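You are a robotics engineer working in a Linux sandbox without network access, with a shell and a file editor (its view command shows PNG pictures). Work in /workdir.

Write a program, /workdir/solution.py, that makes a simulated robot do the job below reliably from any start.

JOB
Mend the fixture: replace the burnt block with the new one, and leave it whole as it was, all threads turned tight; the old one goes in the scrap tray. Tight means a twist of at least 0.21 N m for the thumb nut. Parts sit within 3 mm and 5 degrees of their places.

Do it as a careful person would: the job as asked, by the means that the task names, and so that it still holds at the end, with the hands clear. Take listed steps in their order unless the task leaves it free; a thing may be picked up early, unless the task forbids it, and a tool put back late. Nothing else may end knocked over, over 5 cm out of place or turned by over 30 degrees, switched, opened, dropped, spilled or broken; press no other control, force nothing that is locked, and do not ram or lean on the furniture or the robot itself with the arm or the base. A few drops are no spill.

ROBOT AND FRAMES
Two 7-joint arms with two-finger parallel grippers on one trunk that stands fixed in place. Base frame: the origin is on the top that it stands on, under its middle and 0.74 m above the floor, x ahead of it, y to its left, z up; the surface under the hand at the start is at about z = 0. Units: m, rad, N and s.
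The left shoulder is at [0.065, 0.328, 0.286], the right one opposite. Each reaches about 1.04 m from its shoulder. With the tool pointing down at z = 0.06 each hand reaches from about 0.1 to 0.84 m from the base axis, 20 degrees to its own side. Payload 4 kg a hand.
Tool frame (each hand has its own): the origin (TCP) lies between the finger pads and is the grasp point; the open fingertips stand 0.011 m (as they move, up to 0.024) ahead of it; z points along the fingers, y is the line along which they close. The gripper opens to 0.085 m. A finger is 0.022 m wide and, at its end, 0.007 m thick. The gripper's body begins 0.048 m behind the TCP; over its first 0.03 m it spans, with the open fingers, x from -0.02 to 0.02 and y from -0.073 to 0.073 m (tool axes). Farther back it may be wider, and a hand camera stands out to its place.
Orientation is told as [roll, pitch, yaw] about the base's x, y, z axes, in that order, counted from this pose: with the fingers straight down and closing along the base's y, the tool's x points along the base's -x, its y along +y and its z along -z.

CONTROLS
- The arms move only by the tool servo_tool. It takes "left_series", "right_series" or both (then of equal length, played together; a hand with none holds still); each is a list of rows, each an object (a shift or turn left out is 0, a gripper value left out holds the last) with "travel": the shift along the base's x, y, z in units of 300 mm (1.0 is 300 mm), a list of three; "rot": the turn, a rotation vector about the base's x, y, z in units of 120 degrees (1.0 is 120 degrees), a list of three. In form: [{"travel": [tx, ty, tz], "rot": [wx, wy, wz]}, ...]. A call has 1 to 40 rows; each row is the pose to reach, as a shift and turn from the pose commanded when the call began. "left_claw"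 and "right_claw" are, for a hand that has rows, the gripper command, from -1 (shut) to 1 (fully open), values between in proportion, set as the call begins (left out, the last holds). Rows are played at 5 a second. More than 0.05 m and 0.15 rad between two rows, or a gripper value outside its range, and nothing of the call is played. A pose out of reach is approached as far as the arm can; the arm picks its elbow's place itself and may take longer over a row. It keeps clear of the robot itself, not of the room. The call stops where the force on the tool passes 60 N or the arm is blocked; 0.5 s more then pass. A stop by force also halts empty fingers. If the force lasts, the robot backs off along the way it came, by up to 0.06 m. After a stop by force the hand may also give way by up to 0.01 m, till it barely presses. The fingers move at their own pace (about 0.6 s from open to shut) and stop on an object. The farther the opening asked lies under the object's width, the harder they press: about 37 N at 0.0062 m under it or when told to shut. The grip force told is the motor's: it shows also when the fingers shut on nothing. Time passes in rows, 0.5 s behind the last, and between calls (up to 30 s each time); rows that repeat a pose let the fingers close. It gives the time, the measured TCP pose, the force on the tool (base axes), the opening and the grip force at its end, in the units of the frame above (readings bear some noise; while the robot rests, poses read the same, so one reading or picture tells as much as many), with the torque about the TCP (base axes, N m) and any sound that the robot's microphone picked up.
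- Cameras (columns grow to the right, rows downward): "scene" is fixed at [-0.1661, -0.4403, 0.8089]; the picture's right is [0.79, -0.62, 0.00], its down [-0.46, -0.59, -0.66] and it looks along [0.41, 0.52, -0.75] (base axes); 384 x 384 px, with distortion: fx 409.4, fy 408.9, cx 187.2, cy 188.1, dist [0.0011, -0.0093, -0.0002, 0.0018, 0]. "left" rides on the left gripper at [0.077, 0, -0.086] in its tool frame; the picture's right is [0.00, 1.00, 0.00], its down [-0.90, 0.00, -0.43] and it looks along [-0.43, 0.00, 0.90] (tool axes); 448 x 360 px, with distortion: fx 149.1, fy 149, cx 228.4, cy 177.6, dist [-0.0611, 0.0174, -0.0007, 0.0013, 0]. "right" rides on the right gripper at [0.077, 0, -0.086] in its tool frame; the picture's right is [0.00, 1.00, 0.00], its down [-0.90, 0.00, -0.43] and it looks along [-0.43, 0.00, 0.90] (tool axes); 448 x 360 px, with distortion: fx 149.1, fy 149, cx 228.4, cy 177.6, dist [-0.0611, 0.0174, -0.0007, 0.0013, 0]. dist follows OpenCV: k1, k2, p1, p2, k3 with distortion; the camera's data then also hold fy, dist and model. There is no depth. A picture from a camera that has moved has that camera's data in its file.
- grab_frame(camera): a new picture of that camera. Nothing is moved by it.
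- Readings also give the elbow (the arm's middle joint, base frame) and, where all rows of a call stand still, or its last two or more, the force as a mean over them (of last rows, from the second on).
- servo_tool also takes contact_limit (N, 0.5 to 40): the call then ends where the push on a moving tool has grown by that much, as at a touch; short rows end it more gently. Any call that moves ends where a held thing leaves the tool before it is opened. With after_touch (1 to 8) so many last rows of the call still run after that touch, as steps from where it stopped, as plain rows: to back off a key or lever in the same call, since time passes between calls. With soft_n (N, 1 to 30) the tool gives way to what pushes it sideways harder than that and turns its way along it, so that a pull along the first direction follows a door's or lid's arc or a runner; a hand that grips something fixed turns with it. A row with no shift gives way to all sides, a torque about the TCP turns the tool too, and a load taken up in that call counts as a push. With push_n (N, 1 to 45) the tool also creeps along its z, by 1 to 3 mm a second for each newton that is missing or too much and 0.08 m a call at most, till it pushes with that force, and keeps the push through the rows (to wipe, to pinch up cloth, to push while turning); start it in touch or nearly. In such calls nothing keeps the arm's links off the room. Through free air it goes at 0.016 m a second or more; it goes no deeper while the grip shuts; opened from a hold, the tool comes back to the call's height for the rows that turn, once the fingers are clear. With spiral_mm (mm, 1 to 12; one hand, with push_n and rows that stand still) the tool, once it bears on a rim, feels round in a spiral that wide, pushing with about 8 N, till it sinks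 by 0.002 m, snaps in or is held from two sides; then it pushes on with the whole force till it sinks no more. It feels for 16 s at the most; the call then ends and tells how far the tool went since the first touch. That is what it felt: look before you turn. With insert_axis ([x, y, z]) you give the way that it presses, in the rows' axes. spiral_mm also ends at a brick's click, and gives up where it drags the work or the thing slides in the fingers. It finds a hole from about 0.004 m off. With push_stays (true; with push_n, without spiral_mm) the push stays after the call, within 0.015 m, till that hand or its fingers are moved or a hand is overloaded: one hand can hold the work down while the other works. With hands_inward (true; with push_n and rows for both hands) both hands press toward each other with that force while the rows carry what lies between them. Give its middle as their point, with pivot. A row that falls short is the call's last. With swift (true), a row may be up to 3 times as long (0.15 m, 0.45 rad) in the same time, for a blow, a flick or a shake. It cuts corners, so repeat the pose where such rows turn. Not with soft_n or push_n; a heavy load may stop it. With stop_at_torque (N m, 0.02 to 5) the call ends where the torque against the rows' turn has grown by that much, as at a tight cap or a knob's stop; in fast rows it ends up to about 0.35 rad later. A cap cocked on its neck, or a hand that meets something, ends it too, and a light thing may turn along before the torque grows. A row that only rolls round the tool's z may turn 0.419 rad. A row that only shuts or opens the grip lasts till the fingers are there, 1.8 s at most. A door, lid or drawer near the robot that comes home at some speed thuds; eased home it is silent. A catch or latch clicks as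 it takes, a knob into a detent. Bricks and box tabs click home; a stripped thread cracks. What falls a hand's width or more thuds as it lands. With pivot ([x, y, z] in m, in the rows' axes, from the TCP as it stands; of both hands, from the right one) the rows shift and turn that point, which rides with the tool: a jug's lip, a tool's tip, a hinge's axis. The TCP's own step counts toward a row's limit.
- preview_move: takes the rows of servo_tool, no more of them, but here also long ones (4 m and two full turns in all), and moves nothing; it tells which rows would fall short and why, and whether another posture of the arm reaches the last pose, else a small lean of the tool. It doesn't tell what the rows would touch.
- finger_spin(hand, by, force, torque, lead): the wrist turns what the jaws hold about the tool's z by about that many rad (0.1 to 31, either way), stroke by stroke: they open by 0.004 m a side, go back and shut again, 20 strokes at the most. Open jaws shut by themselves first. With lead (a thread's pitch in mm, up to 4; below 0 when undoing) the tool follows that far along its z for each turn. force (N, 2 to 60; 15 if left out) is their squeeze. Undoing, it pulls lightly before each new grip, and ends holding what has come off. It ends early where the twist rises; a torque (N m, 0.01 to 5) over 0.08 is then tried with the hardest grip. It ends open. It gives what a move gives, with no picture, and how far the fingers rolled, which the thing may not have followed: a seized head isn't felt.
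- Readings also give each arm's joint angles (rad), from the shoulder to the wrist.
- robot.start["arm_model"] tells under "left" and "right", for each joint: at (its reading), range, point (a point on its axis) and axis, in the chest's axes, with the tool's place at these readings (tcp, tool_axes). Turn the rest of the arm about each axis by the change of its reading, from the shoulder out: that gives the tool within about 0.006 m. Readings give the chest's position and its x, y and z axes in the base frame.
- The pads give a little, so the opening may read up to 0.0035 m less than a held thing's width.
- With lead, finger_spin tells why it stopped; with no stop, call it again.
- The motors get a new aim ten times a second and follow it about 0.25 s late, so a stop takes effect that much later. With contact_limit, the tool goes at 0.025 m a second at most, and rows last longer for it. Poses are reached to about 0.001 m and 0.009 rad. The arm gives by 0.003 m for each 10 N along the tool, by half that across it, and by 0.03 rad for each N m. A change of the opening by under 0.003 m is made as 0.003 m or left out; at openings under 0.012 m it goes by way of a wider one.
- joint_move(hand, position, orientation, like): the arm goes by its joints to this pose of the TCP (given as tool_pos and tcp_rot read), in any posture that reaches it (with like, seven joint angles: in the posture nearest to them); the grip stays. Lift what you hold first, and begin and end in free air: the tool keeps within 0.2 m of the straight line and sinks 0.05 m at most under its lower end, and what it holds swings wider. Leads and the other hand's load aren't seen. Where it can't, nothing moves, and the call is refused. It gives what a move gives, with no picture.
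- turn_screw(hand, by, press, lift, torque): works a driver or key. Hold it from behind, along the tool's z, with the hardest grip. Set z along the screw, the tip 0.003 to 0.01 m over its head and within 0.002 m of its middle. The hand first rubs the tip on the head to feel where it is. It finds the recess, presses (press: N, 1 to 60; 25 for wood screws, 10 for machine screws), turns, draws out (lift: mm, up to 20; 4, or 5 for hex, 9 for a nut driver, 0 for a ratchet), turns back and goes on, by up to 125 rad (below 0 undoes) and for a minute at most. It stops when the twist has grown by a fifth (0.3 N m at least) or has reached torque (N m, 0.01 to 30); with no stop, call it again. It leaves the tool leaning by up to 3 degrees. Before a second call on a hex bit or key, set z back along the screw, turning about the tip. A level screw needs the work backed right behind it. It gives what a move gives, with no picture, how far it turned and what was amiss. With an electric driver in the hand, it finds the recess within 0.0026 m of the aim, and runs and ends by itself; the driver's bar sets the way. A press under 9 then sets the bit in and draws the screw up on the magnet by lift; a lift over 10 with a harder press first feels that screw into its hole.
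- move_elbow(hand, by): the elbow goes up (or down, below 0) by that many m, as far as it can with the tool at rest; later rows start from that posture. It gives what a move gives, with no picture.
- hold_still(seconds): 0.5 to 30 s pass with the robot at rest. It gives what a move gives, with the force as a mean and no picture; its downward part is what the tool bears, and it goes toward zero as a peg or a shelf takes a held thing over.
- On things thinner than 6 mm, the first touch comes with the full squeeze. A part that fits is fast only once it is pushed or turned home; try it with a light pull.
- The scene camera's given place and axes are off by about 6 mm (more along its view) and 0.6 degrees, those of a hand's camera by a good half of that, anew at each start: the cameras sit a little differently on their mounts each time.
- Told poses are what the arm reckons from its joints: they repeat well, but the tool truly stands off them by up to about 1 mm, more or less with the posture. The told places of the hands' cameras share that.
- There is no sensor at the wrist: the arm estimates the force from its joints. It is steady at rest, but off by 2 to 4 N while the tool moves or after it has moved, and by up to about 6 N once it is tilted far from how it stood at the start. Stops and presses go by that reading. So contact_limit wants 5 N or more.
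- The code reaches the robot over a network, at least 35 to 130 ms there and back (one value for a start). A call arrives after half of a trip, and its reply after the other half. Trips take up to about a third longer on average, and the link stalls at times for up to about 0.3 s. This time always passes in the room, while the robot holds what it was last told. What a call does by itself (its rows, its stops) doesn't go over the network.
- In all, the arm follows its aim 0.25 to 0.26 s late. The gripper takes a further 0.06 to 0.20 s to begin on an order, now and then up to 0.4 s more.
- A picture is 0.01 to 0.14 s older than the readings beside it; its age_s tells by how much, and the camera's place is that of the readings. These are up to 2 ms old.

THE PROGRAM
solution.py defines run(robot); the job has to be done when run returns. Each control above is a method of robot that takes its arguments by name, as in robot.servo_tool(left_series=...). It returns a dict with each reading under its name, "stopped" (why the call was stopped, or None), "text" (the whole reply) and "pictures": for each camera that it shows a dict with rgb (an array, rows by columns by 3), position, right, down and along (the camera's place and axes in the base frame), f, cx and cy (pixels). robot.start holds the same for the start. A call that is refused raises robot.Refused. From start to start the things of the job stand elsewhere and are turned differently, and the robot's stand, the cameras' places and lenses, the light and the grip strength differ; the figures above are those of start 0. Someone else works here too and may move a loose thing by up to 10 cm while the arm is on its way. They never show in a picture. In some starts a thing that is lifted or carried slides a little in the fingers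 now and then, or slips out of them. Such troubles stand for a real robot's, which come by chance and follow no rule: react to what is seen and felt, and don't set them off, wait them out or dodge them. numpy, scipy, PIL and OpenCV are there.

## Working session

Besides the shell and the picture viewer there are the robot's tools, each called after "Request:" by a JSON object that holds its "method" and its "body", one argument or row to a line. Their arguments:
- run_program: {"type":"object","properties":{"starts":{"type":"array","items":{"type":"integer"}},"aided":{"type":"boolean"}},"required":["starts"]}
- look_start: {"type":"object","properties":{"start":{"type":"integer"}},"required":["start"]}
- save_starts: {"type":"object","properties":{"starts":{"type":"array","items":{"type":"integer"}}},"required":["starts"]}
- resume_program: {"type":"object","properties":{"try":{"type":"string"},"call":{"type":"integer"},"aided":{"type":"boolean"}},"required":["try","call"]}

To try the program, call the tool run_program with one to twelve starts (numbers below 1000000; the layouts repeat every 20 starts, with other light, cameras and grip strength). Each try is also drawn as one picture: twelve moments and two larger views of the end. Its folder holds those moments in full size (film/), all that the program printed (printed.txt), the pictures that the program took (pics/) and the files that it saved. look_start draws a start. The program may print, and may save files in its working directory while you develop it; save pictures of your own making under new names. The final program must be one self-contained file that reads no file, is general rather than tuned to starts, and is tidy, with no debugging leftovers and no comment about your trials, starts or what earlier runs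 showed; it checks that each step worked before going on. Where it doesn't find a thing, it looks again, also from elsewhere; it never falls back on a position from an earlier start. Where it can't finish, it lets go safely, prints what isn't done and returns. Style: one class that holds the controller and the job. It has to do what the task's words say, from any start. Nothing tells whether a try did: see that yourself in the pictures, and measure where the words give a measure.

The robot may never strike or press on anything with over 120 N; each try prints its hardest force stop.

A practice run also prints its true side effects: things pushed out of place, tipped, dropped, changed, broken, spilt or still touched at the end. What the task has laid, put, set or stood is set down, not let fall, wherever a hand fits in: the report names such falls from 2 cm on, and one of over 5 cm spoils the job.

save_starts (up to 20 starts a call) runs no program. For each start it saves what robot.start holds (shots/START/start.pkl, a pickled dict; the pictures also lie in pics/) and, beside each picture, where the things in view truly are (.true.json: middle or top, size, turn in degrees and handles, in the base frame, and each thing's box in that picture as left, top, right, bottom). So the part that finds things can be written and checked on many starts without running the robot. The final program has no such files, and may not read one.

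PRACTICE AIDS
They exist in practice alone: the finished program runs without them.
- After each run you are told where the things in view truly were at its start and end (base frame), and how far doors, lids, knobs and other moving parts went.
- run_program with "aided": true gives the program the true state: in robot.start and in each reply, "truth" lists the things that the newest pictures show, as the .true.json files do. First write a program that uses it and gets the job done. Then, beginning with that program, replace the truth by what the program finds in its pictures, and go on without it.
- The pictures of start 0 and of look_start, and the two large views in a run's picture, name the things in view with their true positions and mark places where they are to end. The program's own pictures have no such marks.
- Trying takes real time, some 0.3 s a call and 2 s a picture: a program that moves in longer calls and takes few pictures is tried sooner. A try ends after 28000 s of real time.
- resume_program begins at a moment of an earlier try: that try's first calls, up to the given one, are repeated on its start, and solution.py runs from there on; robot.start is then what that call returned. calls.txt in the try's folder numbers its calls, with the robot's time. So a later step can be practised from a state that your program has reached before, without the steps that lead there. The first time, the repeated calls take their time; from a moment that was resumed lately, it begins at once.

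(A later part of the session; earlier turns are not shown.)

View /tmp/m.png

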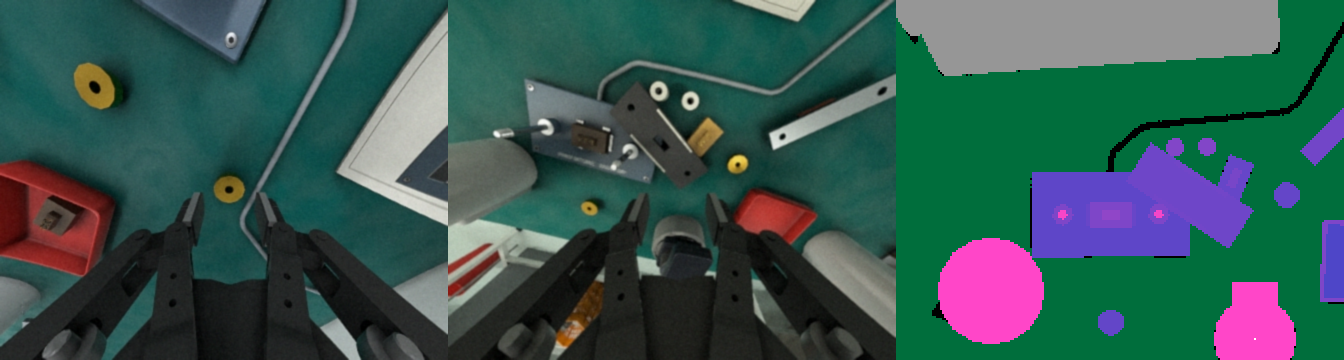

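```bash
cd /workdir; wc -l src/mend.py; sed -n 1,420p src/mend.py
```

```text
1331 src/mend.py
"""Mends the pin fixture: takes it apart, swaps the burnt block for the new one and builds it up again.

Things are found by fitting models of their edges to the pictures of the working hand's camera.
A frame is a 4 x 4 matrix. A tool pose is [x, y, z, yaw, tilt about x, tilt about y]; its yaw runs on
beyond a full turn, as the wrist does.
"""
from functools import lru_cache
from itertools import groupby, product
from types import SimpleNamespace as Record

import cv2
import numpy as np
from scipy.spatial.transform import Rotation


# ---------------------------------------------------------------- geometry

def frame(position=(0, 0, 0), turn=(0, 0, 0)):
    result = np.eye(4)
    result[:3, :3] = cv2.Rodrigues(np.array(turn, float))[0]
    result[:3, 3] = position
    return result


def apply(transform, points):
    return np.asarray(points, float) @ transform[:3, :3].T + transform[:3, 3]


def tool_frame(pose):
    return frame(pose[:3], (pose[4], pose[5], 0)) @ frame(turn=(0, 0, pose[3])) @ np.diag([-1.0, 1, -1, 1])


def tool_pose(tool):
    tilt = tilt_of(-tool[:3, 2])
    return np.r_[tool[:3, 3], heading(-tool[:3, 0] @ frame(turn=(*tilt, 0))[:3, :3]), tilt]


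def heading(vector):
    return np.arctan2(vector[1], vector[0])


def direction(angle):
    return np.array([np.cos(angle), np.sin(angle)])


def wrap(angle, period=2 * np.pi):
    return (angle + period / 2) % period - period / 2


def tilt_of(axis):
    """The turn about x and y that takes the vertical into this axis."""
    return np.arctan2(np.hypot(*axis[:2]), axis[2]) * direction(heading(axis) + np.pi / 2)


def at_height(pose, z):
    return np.r_[pose[:2], z, pose[3:]]


def ramp(value, low, high):
    return np.clip((value - low) / (high - low), 0, 1)


def prism(outline, bottom, top, is_round=False, drawn=True):
    """A convex upright solid; one without height is a mark on a face."""
    sides = np.roll(outline, -1, 0) - outline
    normals = np.c_[sides[:, 1], -sides[:, 0]] / np.linalg.norm(sides, axis=1)[:, None]
    walls = np.c_[normals, np.zeros(len(outline)), (normals * outline).sum(1)]
    return Record(outline=outline, bottom=bottom, top=top, is_round=is_round, drawn=drawn,
                  planes=np.r_[walls, [[0, 0, 1, top], [0, 0, -1, -bottom]]],
                  corners=np.array([(x, y, z) for z in (bottom, top) for x, y in outline]))


def box(length, width, bottom, top, x=0.0, y=0.0, drawn=True):
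    outline = np.array([[1, 1], [-1, 1], [-1, -1], [1, -1]]) * [length / 2, width / 2] + [x, y]
    return prism(outline, bottom, top, False, drawn)


def disc(diameter, bottom, top, x=0.0, y=0.0, drawn=True):
    outline = direction(np.arange(16) * np.pi / 8).T * diameter * 0.506 + [x, y]
    return prism(outline, bottom, top, True, drawn)


def shifted(solids, by):
    return [prism(s.outline + by[:2], s.bottom + by[2], s.top + by[2], s.is_round, s.drawn) for s in solids]


def hidden(solids, points, eye, margin):
    """Tells which of the points the solids, grown by the margin, hide from the eye."""
    result = np.zeros(len(points), bool)
    for solid in solids:
        if solid.top > solid.bottom:
            room = solid.planes[:, 3] + margin - points @ solid.planes[:, :3].T
            rate = (eye - points) @ solid.planes[:, :3].T
            rate[np.abs(rate) < 1e-12] = 1e-12
            enters = np.where(rate < 0, room / rate, 0).max(1)
            leaves = np.where(rate > 0, room / rate, 1).min(1)
            result |= enters < leaves
    return result


def edge_points(solids, eye, with_sides):
    """Points along the top rims of the drawn solids, or along all edges, with the edges' directions."""
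    starts, ends = [], []
    for solid in (s for s in solids if s.drawn or with_sides):
        low, high = np.split(solid.corners, 2)
        starts.append(high)
        ends.append(np.roll(high, -1, 0))
        if with_sides and solid.top > solid.bottom + 0.003:
            facing = solid.planes[:-2, :3] @ eye > solid.planes[:-2, 3]
            upright = (facing != np.roll(facing, 1)) | (not solid.is_round)
            starts += [low, low[upright]]
            ends += [np.roll(low, -1, 0), high[upright]]
    starts, spans = np.concatenate(starts), np.concatenate(ends) - np.concatenate(starts)
    lengths = np.linalg.norm(spans, axis=1)
    counts = np.ceil(lengths / 0.004).astype(int)
    edge = np.repeat(np.arange(len(counts)), counts)
    along = np.concatenate([(np.arange(count) + 0.5) / count for count in counts])
    return starts[edge] + spans[edge] * along[:, None], spans[edge] / lengths[edge, None]


def fingertip(gap):
    """How far the fingertips stand ahead of the TCP at this opening."""
    return np.sqrt(0.0572 ** 2 - (gap / 2 - 0.005) ** 2) - 0.0332


def gripper_hulls(gap):
    """Corners of convex pieces that enclose fingers, links and palm, in the tool frame."""
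    pad, tip = gap / 2, fingertip(gap)
    pieces = [
        [(0.011, pad, tip), (0.011, pad + 0.008, tip), (0.011, pad + 0.016, tip - 0.012),
         (0.0135, pad + 0.022, tip - 0.036), (0.011, pad, tip - 0.038)],
        [(0.0195, pad + 0.002, tip - 0.04), (0.0195, pad + 0.014, tip - 0.038), (0.0195, 0.02, -0.09),
         (0.0195, 0.007, -0.08)],
        [(0.0135, pad + 0.01, tip - 0.04), (0.0135, pad + 0.027, tip - 0.036),
         (0.0135, 0.045 + 0.65 * pad, -0.072), (0.0135, 0.03, -0.085)],
        [(0.02, 0, -0.05), (0.02, 0.022, -0.05), (0.0375, 0.04, -0.088), (0.0375, 0, -0.088)]]
    return [np.array([(front * x, side * y, z) for x, y, z in piece for front in (-1, 1)])
            for piece in pieces for side in (-1, 1)]


@lru_cache
def hand_points(gap):
    """Points that fill the gripper, its camera and the wrist, in the tool frame."""
    hulls = gripper_hulls(gap) + [box(0.05, 0.09, -0.12, -0.075, 0.08).corners,
                                  box(0.09, 0.09, -0.36, -0.11).corners]
    return np.concatenate([(share * hull[:, None] + (1 - share) * hull).reshape(-1, 3)
                           for hull in hulls for share in (0.25, 0.5)])


# ---------------------------------------------------------------- what the job is made of

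SIDES = {'left': 1, 'right': -1}
SHOULDER = np.array([0.065, 0.328, 0.286])
WRIST_BEHIND_TCP = 0.31
# The left arm's column, and the mast with its foot; then the circles outside which a hand can turn freely.
POSTS = [disc(0.13, 0, 0.7, 0.06, 0.33), box(0.13, 0.05, 0, 0.7, -0.045), box(0.19, 0.055, 0, 0.125, -0.025),
         disc(0.1, 0, 0.1)]
ROUND_POSTS = (((0.06, 0.33), 0.19), ((-0.02, 0), 0.15))
WRIST_SWING = 0.75 * np.pi
TRAVEL_HEIGHT, OVERVIEW_HEIGHT, CLEAR_HEIGHT = 0.145, 0.32, 0.39
# The hand can lean far with its camera up, but less far with its camera down.
FAR_LEAN, LEAN = 1.02, 0.55
PRESS = 0.003
GOOD_FIT = 0.55
AT_REST = (0.005, 0.005, 0.0002, 0.002, 0.002, 0.1)
ANYHOW = (0.005, 0.005, 0.005, 0.15, 0.15, 0.15)
FLOORS = (0, 0.004, 0.012, 0.036, 0.076)

STUDS = (-0.06, 0.06)
STUD_TIP, THREAD_START, STUD_LEDGE = 0.0885, 0.0835, 0.076
PITCH, THREAD_TURNS = 0.00125, 6
TIGHTENING_TORQUE = 0.5
BASE_SIZE = np.array([0.1946, 0.103])
BASE = ([box(*BASE_SIZE, 0, 0.012)]
        + [disc(0.023, 0.012, 0.028, x, drawn=False) for x in STUDS]
        + [disc(0.008, 0.028, STUD_TIP, x, drawn=False) for x in STUDS]
        + [box(0.004, 0.025, 0.012, 0.017, x, drawn=False) for x in (-0.028, 0.028)])

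UPRIGHT, ON_SIDE, ON_END, OVERTURNED = (0, 0, 0), (np.pi / 2, 0, 0), (0, np.pi / 2, 0), (np.pi, 0, 0)

# A kind's frame lies in the middle of its underside, x along its length. The fingertips stay `clear` above
# that underside, `rests` are the ways it can lie, `catches` the heights at which it can snag going on,
# and `sure` is the score at which a search accepts it.
NUT = Record(size=(0.03, 0.03, 0.015), is_round=True, colour='brass', sure=0.57, clear=0.0024,
             rests=(UPRIGHT, ON_END, OVERTURNED), catches=(STUD_TIP,),
             solids=[disc(0.03, 0.0045, 0.015), disc(0.015, 0, 0.0045)] + [disc(0.0085, z, z) for z in (0, 0.015)])
SLEEVE = Record(size=(0.02, 0.02, 0.03), is_round=True, colour='pale', sure=0.7, clear=0.006,
                rests=(UPRIGHT, ON_END), catches=(STUD_TIP, STUD_LEDGE),
                solids=[disc(0.02, 0, 0.03)] + [disc(0.008, z, z) for z in (0, 0.03)])
BAR = Record(size=(0.152, 0.026, 0.022), is_round=False, colour='pale and red', sure=0.62, clear=0.009,
             rests=(UPRIGHT, ON_SIDE, OVERTURNED), catches=(STUD_TIP - 0.012, STUD_LEDGE - 0.012),
             solids=[box(0.152, 0.026, 0.012, 0.022), box(0.05, 0.024, 0, 0.012, drawn=False)]
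             + [disc(0.009, z, z, x) for x, z in product(STUDS, (0.012, 0.022))])
PLATE = Record(size=(0.152, 0.056, 0.008), is_round=False, colour='grey', sure=0.62, clear=0.0018,
               rests=(UPRIGHT, OVERTURNED), catches=(STUD_TIP, STUD_LEDGE),
               solids=[box(0.152, 0.056, 0, 0.008)] + [box(0.025, 0.011, z, z) for z in (0, 0.008)]
               + [disc(0.009, z, z, x) for x, z in product(STUDS, (0, 0.008))]
               + [box(0.074, 0.004, 0.008, 0.01, 0, y) for y in (-0.026, 0.026)])
BLOCK = Record(size=(0.048, 0.03, 0.016), is_round=False, colour='brass', sure=0.52, clear=0.005,
               rests=(UPRIGHT, ON_SIDE, ON_END, OVERTURNED), catches=(0.017,),
               solids=[box(0.048, 0.03, 0, 0.016), box(0.022, 0.009, 0.016, 0.025, drawn=False)])
BURNT_BLOCK = Record(**{**vars(BLOCK), 'colour': 'brown'})
TRAY = Record(size=(0.13, 0.1, 0.028), is_round=False, colour='red', sure=0.58, rests=(UPRIGHT,),
              solids=[box(0.13, 0.1, 0, 0.004, drawn=False), box(0.13, 0.1, 0.028, 0.028)]
              + [box(0.003, 0.1, 0, 0.028, x, drawn=False) for x in (-0.0635, 0.0635)]
              + [box(0.13, 0.003, 0, 0.028, 0, y, drawn=False) for y in (-0.0485, 0.0485)])

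# Maps of the table top have x in their columns and y in their rows.
CELL, MAP_CORNER = 0.0025, np.array([-0.1, -0.6])
MAP = np.stack(np.meshgrid(np.arange(320), np.arange(480)), -1) * CELL + MAP_CORNER


def cells(points):
    """The index of the map's cells under these points."""
    index = np.round((np.asarray(points)[..., :2] - MAP_CORNER) / CELL).astype(int)
    return np.clip(index[..., 1], 0, MAP.shape[0] - 1), np.clip(index[..., 0], 0, MAP.shape[1] - 1)


def brush(size):
    return cv2.getStructuringElement(cv2.MORPH_ELLIPSE, (size, size))


def distance_from(mask):
    return cv2.distanceTransform((mask == 0).astype(np.uint8), cv2.DIST_L2, 5) * CELL


def is_clear(pose, width, heights):
    """Tells whether the hand, opened for this width, is above all heights at the pose."""
    points = apply(tool_frame(pose), hand_points(width + 0.014))
    return (points[:, 2] > heights[cells(points)]).all()


def crowding(pose, width, obstacles):
    """The share of the hand that is low over obstacles at the pose."""
    points = apply(tool_frame(pose), hand_points(width + 0.014))
    return np.mean(obstacles[cells(points)] * (points[:, 2] < 0.27))


def middle(kind, pose):
    return apply(pose, (0, 0, kind.size[2] / 2))


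def span(kind, pose):
    """The heights of a thing's lowest and highest points."""
    heights = apply(pose, np.concatenate([solid.corners for solid in kind.solids]))[:, 2]
    return heights.min(), heights.max()


def jogged(kind, pose, shift, turn):
    """The frame of a thing that is turned about its middle and shifted."""
    centre = middle(kind, pose)
    return frame(centre + shift, turn) @ frame(-centre) @ pose


def laid(kind, turned, place, floor):
    """The frame of a thing that is turned this way and rests on the floor with its middle over the place."""
    return frame((*(place[:2] - middle(kind, turned)[:2]), floor - span(kind, turned)[0])) @ turned


def settled(kind, pose, floor):
    """The frame of a thing that has come to rest from this one, on the side that was lowest."""
    up = max((sign * pose[:3, axis] for axis, sign in product(range(3), (1, -1))), key=lambda axis: axis[2])
    return laid(kind, frame(turn=(*-tilt_of(up), 0)) @ pose, middle(kind, pose), floor)


def overturned(kind, pose):
    """The frame of a thing that is turned over while its main body stays in place."""
    return pose @ frame((0, 0, kind.solids[0].bottom + kind.solids[0].top), OVERTURNED)


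def righted(kind, pose):
    """The same frame, but with its z upward for a sleeve, whose ends are alike."""
    return overturned(kind, pose) if kind is SLEEVE and pose[2, 2] < -0.1 else pose


def is_level(pose):
    return pose[2, 2] > 0.999


# ---------------------------------------------------------------- pictures

def project(view, points, camera=None):
    camera = view.camera if camera is None else camera
    local = (points - camera[:3, 3]) @ camera[:3, :3]
    depth = np.maximum(local[..., 2], 1e-3)
    x, y = local[..., 0] / depth, local[..., 1] / depth
    fx, fy, cx, cy, k1, k2, p1, p2, k3 = view.lens
    r = np.minimum(x * x + y * y, 6)
    return np.clip(np.stack([fx * (x * k + 2 * p1 * x * y + p2 * (r + 2 * x * x)) + cx,
                             fy * (y * k + p1 * (r + 2 * y * y) + 2 * p2 * x * y) + cy], -1), -5000, 5000)


def sample(image, pixels):
    flat = pixels.reshape(-1, 2).astype(np.float32)
    padded = np.pad(flat, ((0, 1024 - len(flat) % 1024), (0, 0))).reshape(-1, 1024, 2)
    values = cv2.remap(image, padded, None, cv2.INTER_LINEAR).reshape(-1, *image.shape[2:])
    return values[:len(flat)].reshape(pixels.shape[:-1] + image.shape[2:])


def from_above(view, image, z):
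    """The map that the picture gives of the level plane at this height."""
    return sample(image, project(view, np.dstack([MAP, np.full(MAP.shape[:2], z)])))


def silhouette(view, hulls):
    mask = np.zeros(view.image.shape[:2], np.float32)
    for hull in hulls:
        cv2.fillConvexPoly(mask, cv2.convexHull(np.round(project(view, hull)).astype(np.int32)), 1.0)
    return mask


def hulls_of(things):
    return [apply(pose, s.corners) for solids, pose in things for s in solids if s.top > s.bottom]


def place_camera(view, camera):
    """Sets where the view was taken from, and masks the gripper in it."""
    view.camera = camera
    gripper = [] if view.tool is None else [apply(view.tool, hull) for hull in gripper_hulls(view.gap)]
    view.open = cv2.erode(1 - silhouette(view, gripper), np.ones((3, 3), np.uint8), borderValue=0)


def camera_frame(picture):
    axes = Rotation.from_matrix(np.array([picture['right'], picture['down'], picture['along']]).T)
    return frame(picture['position'], axes.as_rotvec())


def make_view(picture, camera, tool=None, gap=None):
    """A picture with its camera, and with a map for each colour that matters."""
    lens = (picture['f'], picture.get('fy', picture['f']), picture['cx'] - 0.5, picture['cy'] - 0.5,
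            *picture.get('dist', [0] * 5))
    view = Record(told=camera, tool=tool, gap=gap, lens=lens,
                  image=cv2.GaussianBlur(picture['rgb'].astype(np.float32), (0, 0), 0.6))
    place_camera(view, view.told)
    balanced = view.image
    if tool is not None:
        gripper = view.image[cv2.erode(1 - view.open, brush(15)) > 0]
        cast = gripper[np.ptp(gripper, axis=1) < 8 + 0.3 * gripper.mean(1)].mean(0)
        balanced = view.image * cast.mean() / cast
    log = np.log(balanced + 8)
    red, blue = log[..., 0] - log[..., 1], log[..., 2] - log[..., 1]
    grey = ramp(np.abs(blue - red), 0.2, 0.1) * ramp(np.abs(red), 0.28, 0.16)
    warm = ramp(red, -0.08, 0.05) * ramp(red, 0.7, 0.5)
    glare = ramp(view.image[..., :2].min(-1), 225, 245)
    view.colours = {'mat': ramp(red + blue, -0.15, -0.35) * ramp(red, -0.15, -0.3) * ramp(blue, -0.45, -0.3),
                    'red': ramp(red, 0.35, 0.55) * ramp(blue, -0.45, -0.3),
                    'brass': np.maximum(warm * ramp(red - blue, 0.25, 0.5) * ramp(blue, -0.12, -0.28), glare),
                    'brown': warm * ramp(red - blue, 0.08, 0.2),
                    'grey': grey,
                    'pale': grey * ramp(balanced[..., 0], 60, 90)}
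    view.colours['pale and red'] = np.maximum(view.colours['pale'], view.colours['red'])
    return view


def visible_edges(view, solids, pose, others, with_sides):
    """The model's edge points that the view can show, with their pixels and the edges' normals there."""
    eye = apply(np.linalg.inv(pose), view.camera[:3, 3])
    points, directions = edge_points(solids, eye, with_sides)
    seen = ~hidden(solids, points, eye, -0.0003)
    for other, other_pose in others:
        into = np.linalg.inv(other_pose) @ pose
        seen &= ~hidden(other, apply(into, points), apply(into, eye), 0.0005)
    pixels = project(view, apply(pose, points))
    along = project(view, apply(pose, points + directions * 1e-4)) - pixels
    size = np.linalg.norm(along, axis=1)
    seen &= (sample(view.open, pixels) > 0.99) & (size > 0.01)
    return points[seen], pixels[seen], along[seen, ::-1] * [1, -1] / size[seen, None]


def edge_strength(view, pixels, normals):
    along = normals[..., ::-1] * [1, -1]
    step = sum(sample(view.image, pixels + along * k + normals * 0.75)
               - sample(view.image, pixels + along * k - normals * 0.75) for k in (-1, 0, 1))
    return np.linalg.norm(step, axis=-1) / 3


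def best_shift(view, pixels, normals, reach):
    shifts = np.array(list(product(np.arange(-reach, reach + 1.0), repeat=2)))
    strength = edge_strength(view, pixels + shifts[:, None], normals[None])
    return shifts[(strength / (strength + 20)).mean(1).argmax()]


def match_edges(view, pixels, normals, reach):
    """For each pixel, the nearest strong edge along its normal and how far that edge can be trusted."""
    steps = np.arange(-reach - 0.5, reach + 0.51, 0.5)
    strength = edge_strength(view, pixels[:, None] + steps[:, None] * normals[:, None], normals[:, None])
    before, here, after = strength[:, :-2], strength[:, 1:-1], strength[:, 2:]
    merit = ((here >= before) & (here > after)) * here / (here + 20) * np.exp(-0.5 * (steps[1:-1] / reach) ** 2)
    best = np.arange(len(pixels)), merit.argmax(1)
    curve = np.minimum(before[best] + after[best] - 2 * here[best], -1e-6)
    offsets = (steps[1:-1][best[1]] + 0.25 * (before[best] - after[best]) / curve) * (merit[best] > 0)
    return pixels + offsets[:, None] * normals, ramp(here[best], 5, 20) * (merit[best] > 0)


def fit_edges(views, solids, pose_of, spread, search, others=(), with_sides=False, camera_of=None):
    """Finds the parameters, each expected within its spread of 0, that lay the model's edges on the views'.

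    Returns them, and for each point of the edges how well the views bear it out.
    """
    def errors(values):
        pose = pose_of(values)
        return np.concatenate([
            ((project(view, apply(pose, points), camera_of and camera_of(values, view)) - found) * normals).sum(1)
            for view, points, found, normals, _ in matches])

    x, spread = np.zeros(len(spread)), np.array(spread, float)
    for reach in (3, 3, 2, 1.5, 1.5) if search > 4 else (3, 2, 1.5):
        matches = []
        for view in views:
            if camera_of:
                place_camera(view, camera_of(x, view))
            points, pixels, normals = visible_edges(view, solids, pose_of(x), others, with_sides)
            if len(points) >= 10:
                found, trust = match_edges(view, pixels + best_shift(view, pixels, normals, search), normals, reach)
                matches.append((view, points, found, normals, trust))
        if not matches:
            return x, np.zeros(1)
        trust = np.concatenate([match[-1] for match in matches])
        for step in range(1, 7):
```

```bash
cd /workdir; sed -n 420,880p src/mend.py
```

```text
        for step in range(1, 7):
            error = errors(x)
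            slopes = np.stack([(errors(x + nudge / 100) - error) * 100 for nudge in np.diag(spread)], 1)
            weights = trust / (1 + (error / max(0.5, (reach + search) / step)) ** 2)
            x = x - spread * np.linalg.solve(slopes.T @ (slopes * weights[:, None]) + np.eye(len(x)),
                                             slopes.T @ (weights * error) + x / spread)
        search = 0
    return x, trust * np.exp(-0.5 * (errors(x) / 0.8) ** 2)


def cover(views, rewards, ground, kind, guess):
    """Shakes a thing about over the ground, ever less, keeping the frames that cover most of the views' rewards."""
    rng, corners, centre = np.random.default_rng(0), kind.solids[0].corners, middle(kind, guess)
    points = apply(guess, rng.dirichlet(np.full(len(corners), 1 / len(corners)), 60) @ corners) - centre
    best, reach = np.zeros((1, 6)), 0.008 + 0.2 * kind.size[0]
    for scale in 0.7 ** np.arange(10):
        tries = rng.choice(best, 1000) + rng.normal(size=(1000, 6)) * scale * (reach, reach, 0.012, 0.12, 0.12, 0.45)
        moved = points @ Rotation.from_rotvec(-tries[:, 3:]).as_matrix() + centre + tries[:, None, :3]
        gains = sum(sample(reward, project(view, moved)) for view, reward in zip(views, rewards))
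        gain = np.where(ground[cells(moved)] & (moved[..., 2] > 0), gains, -len(views)).mean(1)
        strayed = np.linalg.norm(moved[..., :2] - centre[:2], axis=-1).min(1) > 0.025
        best = tries[np.argsort(9 * strayed - gain)[:30]]
    return jogged(kind, guess, *np.split(best.mean(0), 2))


# ---------------------------------------------------------------- the controller and the job

class Mender:
    """Does the job with one arm, the one across from the fixture; the other waits at the side."""

    def __init__(self, robot):
        self.robot, self.reading = robot, robot.start
        self.aims, self.brackets = {}, {}
        for hand in SIDES:
            self.hand = hand
            self.aim = self.measured()
            self.brackets[hand] = np.linalg.inv(tool_frame(self.aim)) @ camera_frame(robot.start['pictures'][hand])
        self.camera_error = np.eye(4)
        self.fixture = None
        self.good_posture = None
        self.held = None
        self.mat_seen = np.zeros(MAP.shape[:2], bool)
        self.taken_spots = []

        def part(name, kind, x=0.0, z=0.0):
            return Record(name=name, kind=kind, seat=np.array([x, 0, z]), pose=None, grip=None, width=None,
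                          square=False, state='found')

        self.nuts = [part('thumb nut', NUT, x, 0.076) for x in STUDS]
        self.bar = part('bridge bar', BAR, z=0.054)
        self.sleeves = [part('sleeve', SLEEVE, x, 0.036) for x in STUDS]
        self.plate = part('nest plate', PLATE, z=0.028)
        self.burnt = part('burnt block', BURNT_BLOCK, z=0.012)
        self.new = part('new block', BLOCK, z=0.012)
        self.tray = part('scrap tray', TRAY)
        self.stack = [self.burnt, self.plate, *self.sleeves, self.bar, *self.nuts]

    # ------------------------------------------------------------ the job

    def run(self):
        steps = [('find the fixture', self.find_fixture), ('find the new block and the tray', self.survey_table)]
        steps += [(f'take off a {p.name}', self.take_off, p) for p in self.stack[:0:-1]]
        steps += [('put the burnt block in the tray', self.scrap)]
        steps += [(f'fit a {p.name}', self.put_on, p) for p in [self.new, *self.stack[1:]]]
        steps += [('check the finished job', self.inspect)]
        for number, (_, action, *parts) in enumerate(steps):
            try:
                action(*parts)
            except (RuntimeError, self.robot.Refused) as trouble:
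                print(f'Stopped: {trouble}. Not done:', '; '.join(step[0] for step in steps[number:]))
                break
        self.withdraw()

    def take_off(self, part):
        self.bring(part, self.lay_aside, self.is_aside)

    def scrap(self):
        self.bring(self.burnt, self.lay_in_tray, self.is_in_tray)

    def put_on(self, part):
        for _ in range(3):
            self.bring(part, self.mount, self.is_mounted)
            if part.kind is not NUT or self.screw_on(part):
                return
            part.state = 'found'
        raise RuntimeError('a thumb nut will not go tight')

    def bring(self, part, deliver, has_arrived):
        """Picks the part up and delivers it, from wherever it is, till it is seen to have arrived.

        A part that could not be gripped squarely is laid aside first, to be gripped anew.
        """
        for _ in range(14):
            self.regain_posture()
            self.find(part)
            if has_arrived(part):
                return
            if self.pick(part):
                (deliver if part.square else self.lay_aside)(part)
        raise RuntimeError(f'the {part.name} could not be brought to its place')

    def inspect(self):
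        for part in (self.bar, *self.nuts):
            self.find(part)
            if not self.is_seated(part):
                raise RuntimeError(f'the {part.name} is not in its place')
        self.scrap()

    def withdraw(self):
        try:
            if self.held:
                self.lay_aside(self.held)
        except (RuntimeError, self.robot.Refused):
            self.set_down(self.held, at_height(self.aim, self.aim[2] - span(self.held.kind, self.held_pose())[0]))
        self.move(at_height(self.aim, max(self.aim[2], OVERVIEW_HEIGHT)))

    # ------------------------------------------------------------ where parts belong

    def seat_of(self, part, z=None):
        return self.fixture @ frame(part.seat if z is None else (*part.seat[:2], z))

    def offset(self, part):
        """Where the part is from its seat, in the fixture's axes."""
        return apply(np.linalg.inv(self.seat_of(part)), part.pose[:3, 3])

    def is_lined_up(self, part):
        turn = wrap(heading(part.pose[:, 0]) - heading(self.fixture[:, 0]), np.pi)
        return (np.hypot(*self.offset(part)[:2]) < 0.003 and part.pose[2, 2] > 0.997
                and (part.kind.is_round or abs(turn) < 0.08))

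    def is_seated(self, part):
        return self.is_lined_up(part) and abs(self.offset(part)[2]) < 0.003

    def is_mounted(self, part):
        """Tells whether the part was felt to go all the way down, and is seen to have stayed there."""
        return (part.state == 'bedded' and self.is_lined_up(part)
                and self.offset(part)[2] < (0.01 if part.kind is NUT else 0.003))

    def is_aside(self, part):
        return part.state == 'set down' and part.pose[2, 2] > 0.98 and part.pose[2, 3] < 0.003

    def is_in_tray(self, part):
        if part.state != 'set down':
            return False
        self.find(self.tray)
        place = apply(np.linalg.inv(self.tray.pose), middle(part.kind, part.pose))
        return (np.abs(place) < [0.052, 0.037, 0.02]).all()

    # ------------------------------------------------------------ handling parts

    def pick(self, part):
        """Grips the part and lifts it; tells whether it is in the hand."""
        threaded = part.kind is NUT and self.is_lined_up(part) and part.pose[2, 3] < THREAD_START + 0.002
        if not (self.unscrew(part) if threaded else self.grasp(part)):
            return False
        start = self.aim
        if self.move(at_height(start, max(start[2] + 0.01, TRAVEL_HEIGHT)), step=0.01, guard=20):
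            return self.still_holding()
        if self.still_holding():
            self.set_down(part, start)
        return False

    def grasp(self, part):
        """Shuts the fingers on the part, after a last look from close by if it lies loose."""
        if self.is_seated(part):
            part.pose = self.seat_of(part)
        pose, width = self.choose(self.grasps(part), f'grip the {part.name}', part)
        across = tool_frame(pose)[:3, 1]
        back = np.cross(across, np.cross((0, 0, 1), across)) * max(0.03, np.ptp(span(part.kind, part.pose)) + 0.01)
        if not self.travel(pose + np.r_[back, 0, 0, 0], width + 0.014):
            return False
        if not self.is_lined_up(part):
            self.move(pose + np.r_[back, 0, 0, 0])
            planned = part.pose
            if not self.confirm(part, self.look()):
                return False
            shift = (middle(part.kind, part.pose) - middle(part.kind, planned)) * (1, 1, 0)
            if np.linalg.norm(shift) > 0.012 or abs(part.pose[2, 2] - planned[2, 2]) > 0.2:
                return False
            part.pose = frame(shift) @ planned
            pose[:3] += shift
            self.move(pose + np.r_[back, 0, 0, 0])
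        if self.lower(pose, step=0.006) and self.close_on(width):
            self.take_hold(part, width)
            return True
        self.open_to(width + 0.014)
        return False

    def closings(self, part):
        """The lines along which the fingers can close on the part, with its width along each."""
        kind, axes = part.kind, part.pose[:3, :3].T
        lines = [(axes[k], kind.size[k]) for k in ((2,) if kind.is_round else (0, 1, 2)) if kind.size[k] < 0.06]
        if kind.is_round:
            yaw = self.yaw_at(part.pose[:3, 3]) if is_level(part.pose) else heading(axes[2])
            first = np.cross(axes[2], (*direction(yaw), 0)) if is_level(part.pose) else (*direction(yaw + np.pi / 2), 0)
            lines += [(apply(frame(turn=axes[2] * k * np.pi / 8), first), kind.size[1]) for k in range(8)]
        return [(sign * line, width) for line, width in lines if abs(line[2]) < 0.85 for sign in (1, -1)]

    def grasps(self, part):
        """Ways to grip the part. One that lies over is best taken with a lean, so that it can be stood up."""
        kind, centre = part.kind, middle(part.kind, part.pose)
        corners = np.clip(np.concatenate([solid.corners for solid in kind.solids]), -0.03, 0.03)
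        clear = kind.clear if part.pose[2, 2] > 0.9 else 0.003
        for (across, width), lean in product(self.closings(part), (0, -0.25, 0.25, -LEAN, LEAN, FAR_LEAN)):
            down = tool_frame(np.r_[0, 0, 0, heading(across) - np.pi / 2, 0, 0])
            down = down @ frame(turn=(-np.arcsin(across[2]), 0, 0))
            tool = down @ frame(turn=(0, lean, 0))
            up = righted(kind, tool_frame(np.zeros(6)) @ tool.T @ part.pose)[:3, 2]
            askew = np.arccos(min(up[2], 1))
            left_over = max(0, askew - (LEAN if up[0] > 0.3 else FAR_LEAN))
            cost = ((askew > 0.04) + (width != kind.size[1]) + 0.3 * abs(lean) + 0.5 * askew + 2 * left_over
                    + 2 * abs(across[2]))
            depth = ((apply(part.pose, corners) - centre) @ down[:3, 2]).max() - clear
            for along, short in product((0, -0.035, 0.035) if kind.size[0] > 0.1 else (0,), (0, 0.003, 0.007)):
                if short < depth + 0.001:
                    pads = depth - short - 0.008 * np.cos(lean) - 0.011 * abs(np.sin(lean))
                    place = centre + along * part.pose[:3, 0] + pads * down[:3, 2]
                    pose = tool_pose(frame(place - tool[:3, 2] * (fingertip(width) - 0.008)) @ tool)
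                    yield cost + 40 * abs(along) + 250 * short, pose, width

    def take_hold(self, part, width):
        """Notes how the part lies in the fingers, which have just centred it."""
        level = tool_frame(np.zeros(6))
        turned = level @ np.linalg.inv(tool_frame(np.r_[self.measured()[:3], self.aim[3:]])) @ part.pose
        turned[1, 3] -= middle(part.kind, turned)[1]
        part.grip, part.width = level @ righted(part.kind, turned), width
        part.square = (is_level(part.pose) and is_level(turned) and width == part.kind.size[1]
                       and abs(turned[0, 3]) < 0.005)
        part.state, self.held = 'held', part

    def held_pose(self):
        return tool_frame(self.aim) @ self.held.grip

    def still_holding(self):
        """Tells whether the part is still in the fingers; if not, notes where it left them."""
        part = self.held
        if part and self.gap() < part.width - 0.005:
            floor = self.heights([part])[cells(middle(part.kind, self.held_pose()))]
            part.pose = settled(part.kind, self.held_pose(), floor)
            self.held = None
        return self.held is not None

    def sits_true(self, part):
        """Looks at the part in the fingers and measures it; tells whether it is still as it was gripped."""
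        view = self.look()
        guess = view.tool @ part.grip
        spread = (0.003, 0.0007, 0.0005, 0.005, 0.01, 0.01)
        fit = self.fit_part(part, [view], guess, spread, 2, view.tool)
        moved = (middle(part.kind, fit.pose) - middle(part.kind, guess)) @ view.tool[:3, :3]
        if fit.score < 0.45 or np.linalg.norm(moved) > 0.002:
            return False
        part.grip = frame((0.7 * moved[0], 0, 0)) @ part.grip
        return True

    def carrying_pose(self, part, place, floor, yaw, lean=(0, 0), most=FAR_LEAN):
        """The tool pose that rests the held part on the floor, as nearly upright as this much tilt can turn it."""
        tilt = -tilt_of((tool_frame(np.r_[0, 0, 0, yaw, 0, 0]) @ part.grip)[:3, 2])
        pose = np.r_[0, 0, 0, yaw, lean + tilt * most / max(most, np.linalg.norm(tilt))]
        turned = tool_frame(pose) @ part.grip
        pose[:3] = (laid(part.kind, turned, place, floor) - turned)[:3, 3]
        if not part.square:
            pose[2] -= min(0, apply(tool_frame(pose), hand_points(part.width + 0.014))[:, 2].min() - 0.001)
        return pose

    def yaw_for(self, part, along):
        """The tool's yaw at which the held part's length points this way."""
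        return along - heading((tool_frame(np.zeros(6)) @ part.grip)[:, 0])

    def lay_aside(self, part):
        """Sets the held part down on a free spot of the mat, upright or turned toward that."""
        for attempt in range(5):
            options = []
            for cost, spot, yaws in self.free_spots(part):
                for yaw, most in product(yaws, (FAR_LEAN,) if part.square else (FAR_LEAN, LEAN, 0.01)):
                    pose = self.carrying_pose(part, spot, 0, yaw, most=most)
                    planned = tool_frame(pose) @ part.grip
                    left_over = np.arccos(min(planned[2, 2], 1))
                    options.append((cost + 8 * left_over + 200 * span(part.kind, planned)[0], pose, part.width))
            pose, _ = self.choose(options, f'lay the {part.name} aside')
            if not self.travel(pose):
                if not self.still_holding():
                    return
            elif attempt == 4 or self.spot_is_free(part, tool_frame(pose) @ part.grip):
                return self.set_down(part, pose)
        raise RuntimeError(f'the {part.name} could not be carried aside')

    def lay_in_tray(self, part):
        """Sets the held part down in the tray, leaning the hand where the tray is too near the shoulder."""
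        if np.linalg.norm(self.aim[:2] - self.tray.pose[:2, 3]) > 0.06:
            self.find(self.tray)
        if not self.still_holding():
            return
        options = []
        for x, turn, lean, aside in product((0, -0.02, 0.02), np.arange(12) * np.pi / 6, (0, 0.2, 0.35, 0.5),
                                            (0, -0.6, 0.6, -1.2, 1.2)):
            place = apply(self.tray.pose, (x, 0, 0))
            outward = heading(place - self.shoulder()) + aside
            pose = self.carrying_pose(part, place, 0.004, outward + turn, lean * direction(outward + np.pi / 2))
            options.append((2 * lean + 10 * abs(x), pose, part.width))
        pose, _ = self.choose(options, 'reach into the tray')
        if self.travel(pose):
            self.set_down(part, pose)
        elif self.still_holding():
            self.lay_aside(part)

    def set_down(self, part, pose):
        """Lowers the held part till it bears, lets go and rises."""
        self.move(at_height(pose, min(self.aim[2], pose[2] + 0.05)))
        self.lower(at_height(pose, min(self.aim[2], pose[2] + 0.01)), step=0.006)
        for depth in (PRESS, 2 * PRESS, 4 * PRESS):
            if not self.still_holding() or self.lag() > PRESS / 2 or not self.lower(at_height(pose, pose[2] - depth)):
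                break
        self.release(part, pose, 'set down')

    def release(self, part, pose, state):
        """Lets go of the part, which rests where this tool pose was to bring it."""
        if self.still_holding():
            planned = tool_frame(pose) @ part.grip
            part.pose = settled(part.kind, planned, span(part.kind, planned)[0] if part.square else 0)
            part.state, self.held = state, None
            self.play([at_height(self.aim, self.measured()[2] - 0.0005)], part.width + 0.014)
            if np.hypot(*pose[4:]) > 0.1:
                self.move(np.r_[apply(tool_frame(self.aim), (0, 0, -0.035)), self.aim[3:]], step=0.008)
        self.rise()

    def mount(self, part):
        """Puts the held part on its studs or into its seat; one that has slid in the fingers is laid aside."""
        kind, seat = part.kind, self.seat_of(part)[:3, 3]
        floor = THREAD_START if kind is NUT else seat[2]
        yaws = ([self.yaw_at(seat) + k * np.pi / 6 for k in range(12)] if kind.is_round else
                [self.yaw_for(part, heading(self.fixture[:, 0])) + k * np.pi for k in range(2)])
        pose, _ = self.choose(((0, self.carrying_pose(part, seat, floor, yaw), part.width) for yaw in yaws),
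                              f'fit the {part.name}')
        stages = [pose[2] - floor + catch for catch in kind.catches]
        if self.travel(pose) and self.move(at_height(pose, stages[0] + 0.022)) and self.sits_true(part):
            pose = self.carrying_pose(part, seat, floor, pose[3])
            self.settle(at_height(pose, stages[0] + 0.008))
            if all(self.sink(part, z) for z in stages) and self.bed(pose[2]):
                return self.release(part, pose, 'bedded')
        if self.still_holding():
            self.rise()
        if self.still_holding():
            self.lay_aside(part)

    def sink(self, part, z):
        """Gets the held part past a height at which it can snag, feeling round for the way if it does."""
        for radii in ((0.0003, 0.0013), (0.0013, 0.0024), (0.0024, 0.0035), None):
            if not self.still_holding():
                return False
            if self.lower(at_height(self.aim, z - PRESS)):
                return True
            if radii is None or self.measured()[2] > z + 0.004:
                return False
            centre = at_height(self.aim, self.measured()[2] - 0.0024)
            share = np.linspace(0, 1, 25)
            spiral = np.tile(centre, (len(share), 1))
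            spiral[:, :2] += (np.interp(share, (0, 1), radii) * direction(4 * np.pi * share)).T
            if not part.kind.is_round:
                spiral[:, 3] += 0.012 * np.sin(10 * np.pi * share)
            self.play([*spiral, centre])
            if self.lag() < 0.0012:
                self.move(np.r_[self.measured()[:2], self.aim[2:]])

    def bed(self, z):
        """Lowers the held part the rest of the way; tells whether it came to bear at the right height."""
        self.lower(at_height(self.aim, z - 0.002), step=0.005)
        return self.still_holding() and self.measured()[2] < z + 0.0025

    # ------------------------------------------------------------ threads

    def reach_for_nut(self, nut, z, sense):
        """Sets the open fingers round a nut whose underside is at this height on its stud.

        Returns the stroke that the hand has room for in this sense of turning, or 0 if it cannot get there.
        """
        place = self.seat_of(nut, z + NUT.clear + fingertip(NUT.size[1]))[:3, 3]
        yaws = self.neutral_yaw(place) + sense * np.linspace(-WRIST_SWING, WRIST_SWING, 33)
        heights = self.heights([nut])
        runs = groupby(yaws, lambda yaw: is_clear(np.r_[place, yaw, 0, 0], NUT.size[1], heights))
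        widest = max((list(run) for has_room, run in runs if has_room), key=len, default=None)
        if widest:
            start = np.r_[place, widest[0], 0, 0]
            if self.travel(start, 0.042) and self.lower(start, step=0.006):
                return widest[-1] - widest[0]
        return 0

    def comes_loose(self):
        """Pulls lightly on the gripped nut; tells whether it follows."""
        start, z = self.aim, self.measured()[2]
        self.move(at_height(start, start[2] + 0.004))
        follows = self.measured()[2] > z + 0.0028
        if not follows:
            self.move(start)
        return follows

    def unscrew(self, nut):
        """Turns the nut back stroke by stroke; tells whether it ends holding it."""
        to_go = max(THREAD_START - nut.pose[2, 3], 0)
        stroke = self.reach_for_nut(nut, THREAD_START - to_go, 1)
        start, turns = self.aim, 0
        while stroke and turns < 2 * THREAD_TURNS and self.close_on(NUT.size[1]):
            turns += stroke / (2 * np.pi)
            rise = min(turns * PITCH, to_go + 0.001)
            self.move(start + [0, 0, rise, stroke, 0, 0])
            if rise > to_go + 0.0005:
                nut.pose = self.seat_of(nut, THREAD_START)
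                self.take_hold(nut, NUT.size[1])
                if self.comes_loose():
                    return True
                self.held = None
            self.open_to(0.042)
            self.move(start + [0, 0, rise, 0, 0, 0])
        self.open_to(0.042)
        return False

    def screw_on(self, nut):
        """Runs the nut down its stud with a light grip, then tightens it; tells whether it is tight and home."""
        stroke = self.reach_for_nut(nut, THREAD_START, -1)
        if not stroke:
            return False
        start, free_turns = self.aim, THREAD_TURNS - 0.75
        count = int(np.ceil(free_turns * 2 * np.pi / -stroke - 0.01))
        for drop in np.linspace(0, free_turns * PITCH, count + 1)[1:]:
            gripped = self.close_on(NUT.size[1], 0.005)
            if gripped:
                self.move(start - [0, 0, drop + 0.001, free_turns * 2 * np.pi / count, 0, 0])
            self.open_to(0.042)
            if not gripped:
                return False
            self.move(start - [0, 0, drop, 0, 0, 0])
        proofs = 0
        for _ in range(5):
            self.move(at_height(start, max(self.aim[2], start[2] - THREAD_TURNS * PITCH)))
            self.reading = self.robot.finger_spin(hand=self.hand, by=12, lead=PITCH * 1000, force=40 if proofs else 15,
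                                                  torque=TIGHTENING_TORQUE)
            self.aim = self.measured()
            proofs = proofs + 1 if 'torque' in (self.reading['stopped'] or '') else 0
            if proofs == 2:
                break
        nut.pose = self.seat_of(nut)
        self.open_to(0.044)
        self.find(nut)
        return proofs == 2 and self.is_seated(nut)

    # ------------------------------------------------------------ finding things

    def look(self):
        """A view from the hand's camera, placed by the same readings as the hand's moves are."""
        picture, bracket = self.robot.grab_frame(camera=self.hand)['pictures'][self.hand], self.brackets[self.hand]
        tool = camera_frame(picture) @ np.linalg.inv(bracket)
        tool[:3, 3] = self.measured()[:3]
        view = make_view(picture, tool @ bracket, tool, self.gap())
        place_camera(view, view.told @ self.camera_error)
        if self.fixture is not None:
            self.note_mat(view)
        return view

    def note_mat(self, view):
        mat = cv2.erode(view.colours['mat'] * view.open, brush(3))
        self.mat_seen |= from_above(view, mat, 0) > 0.8
```

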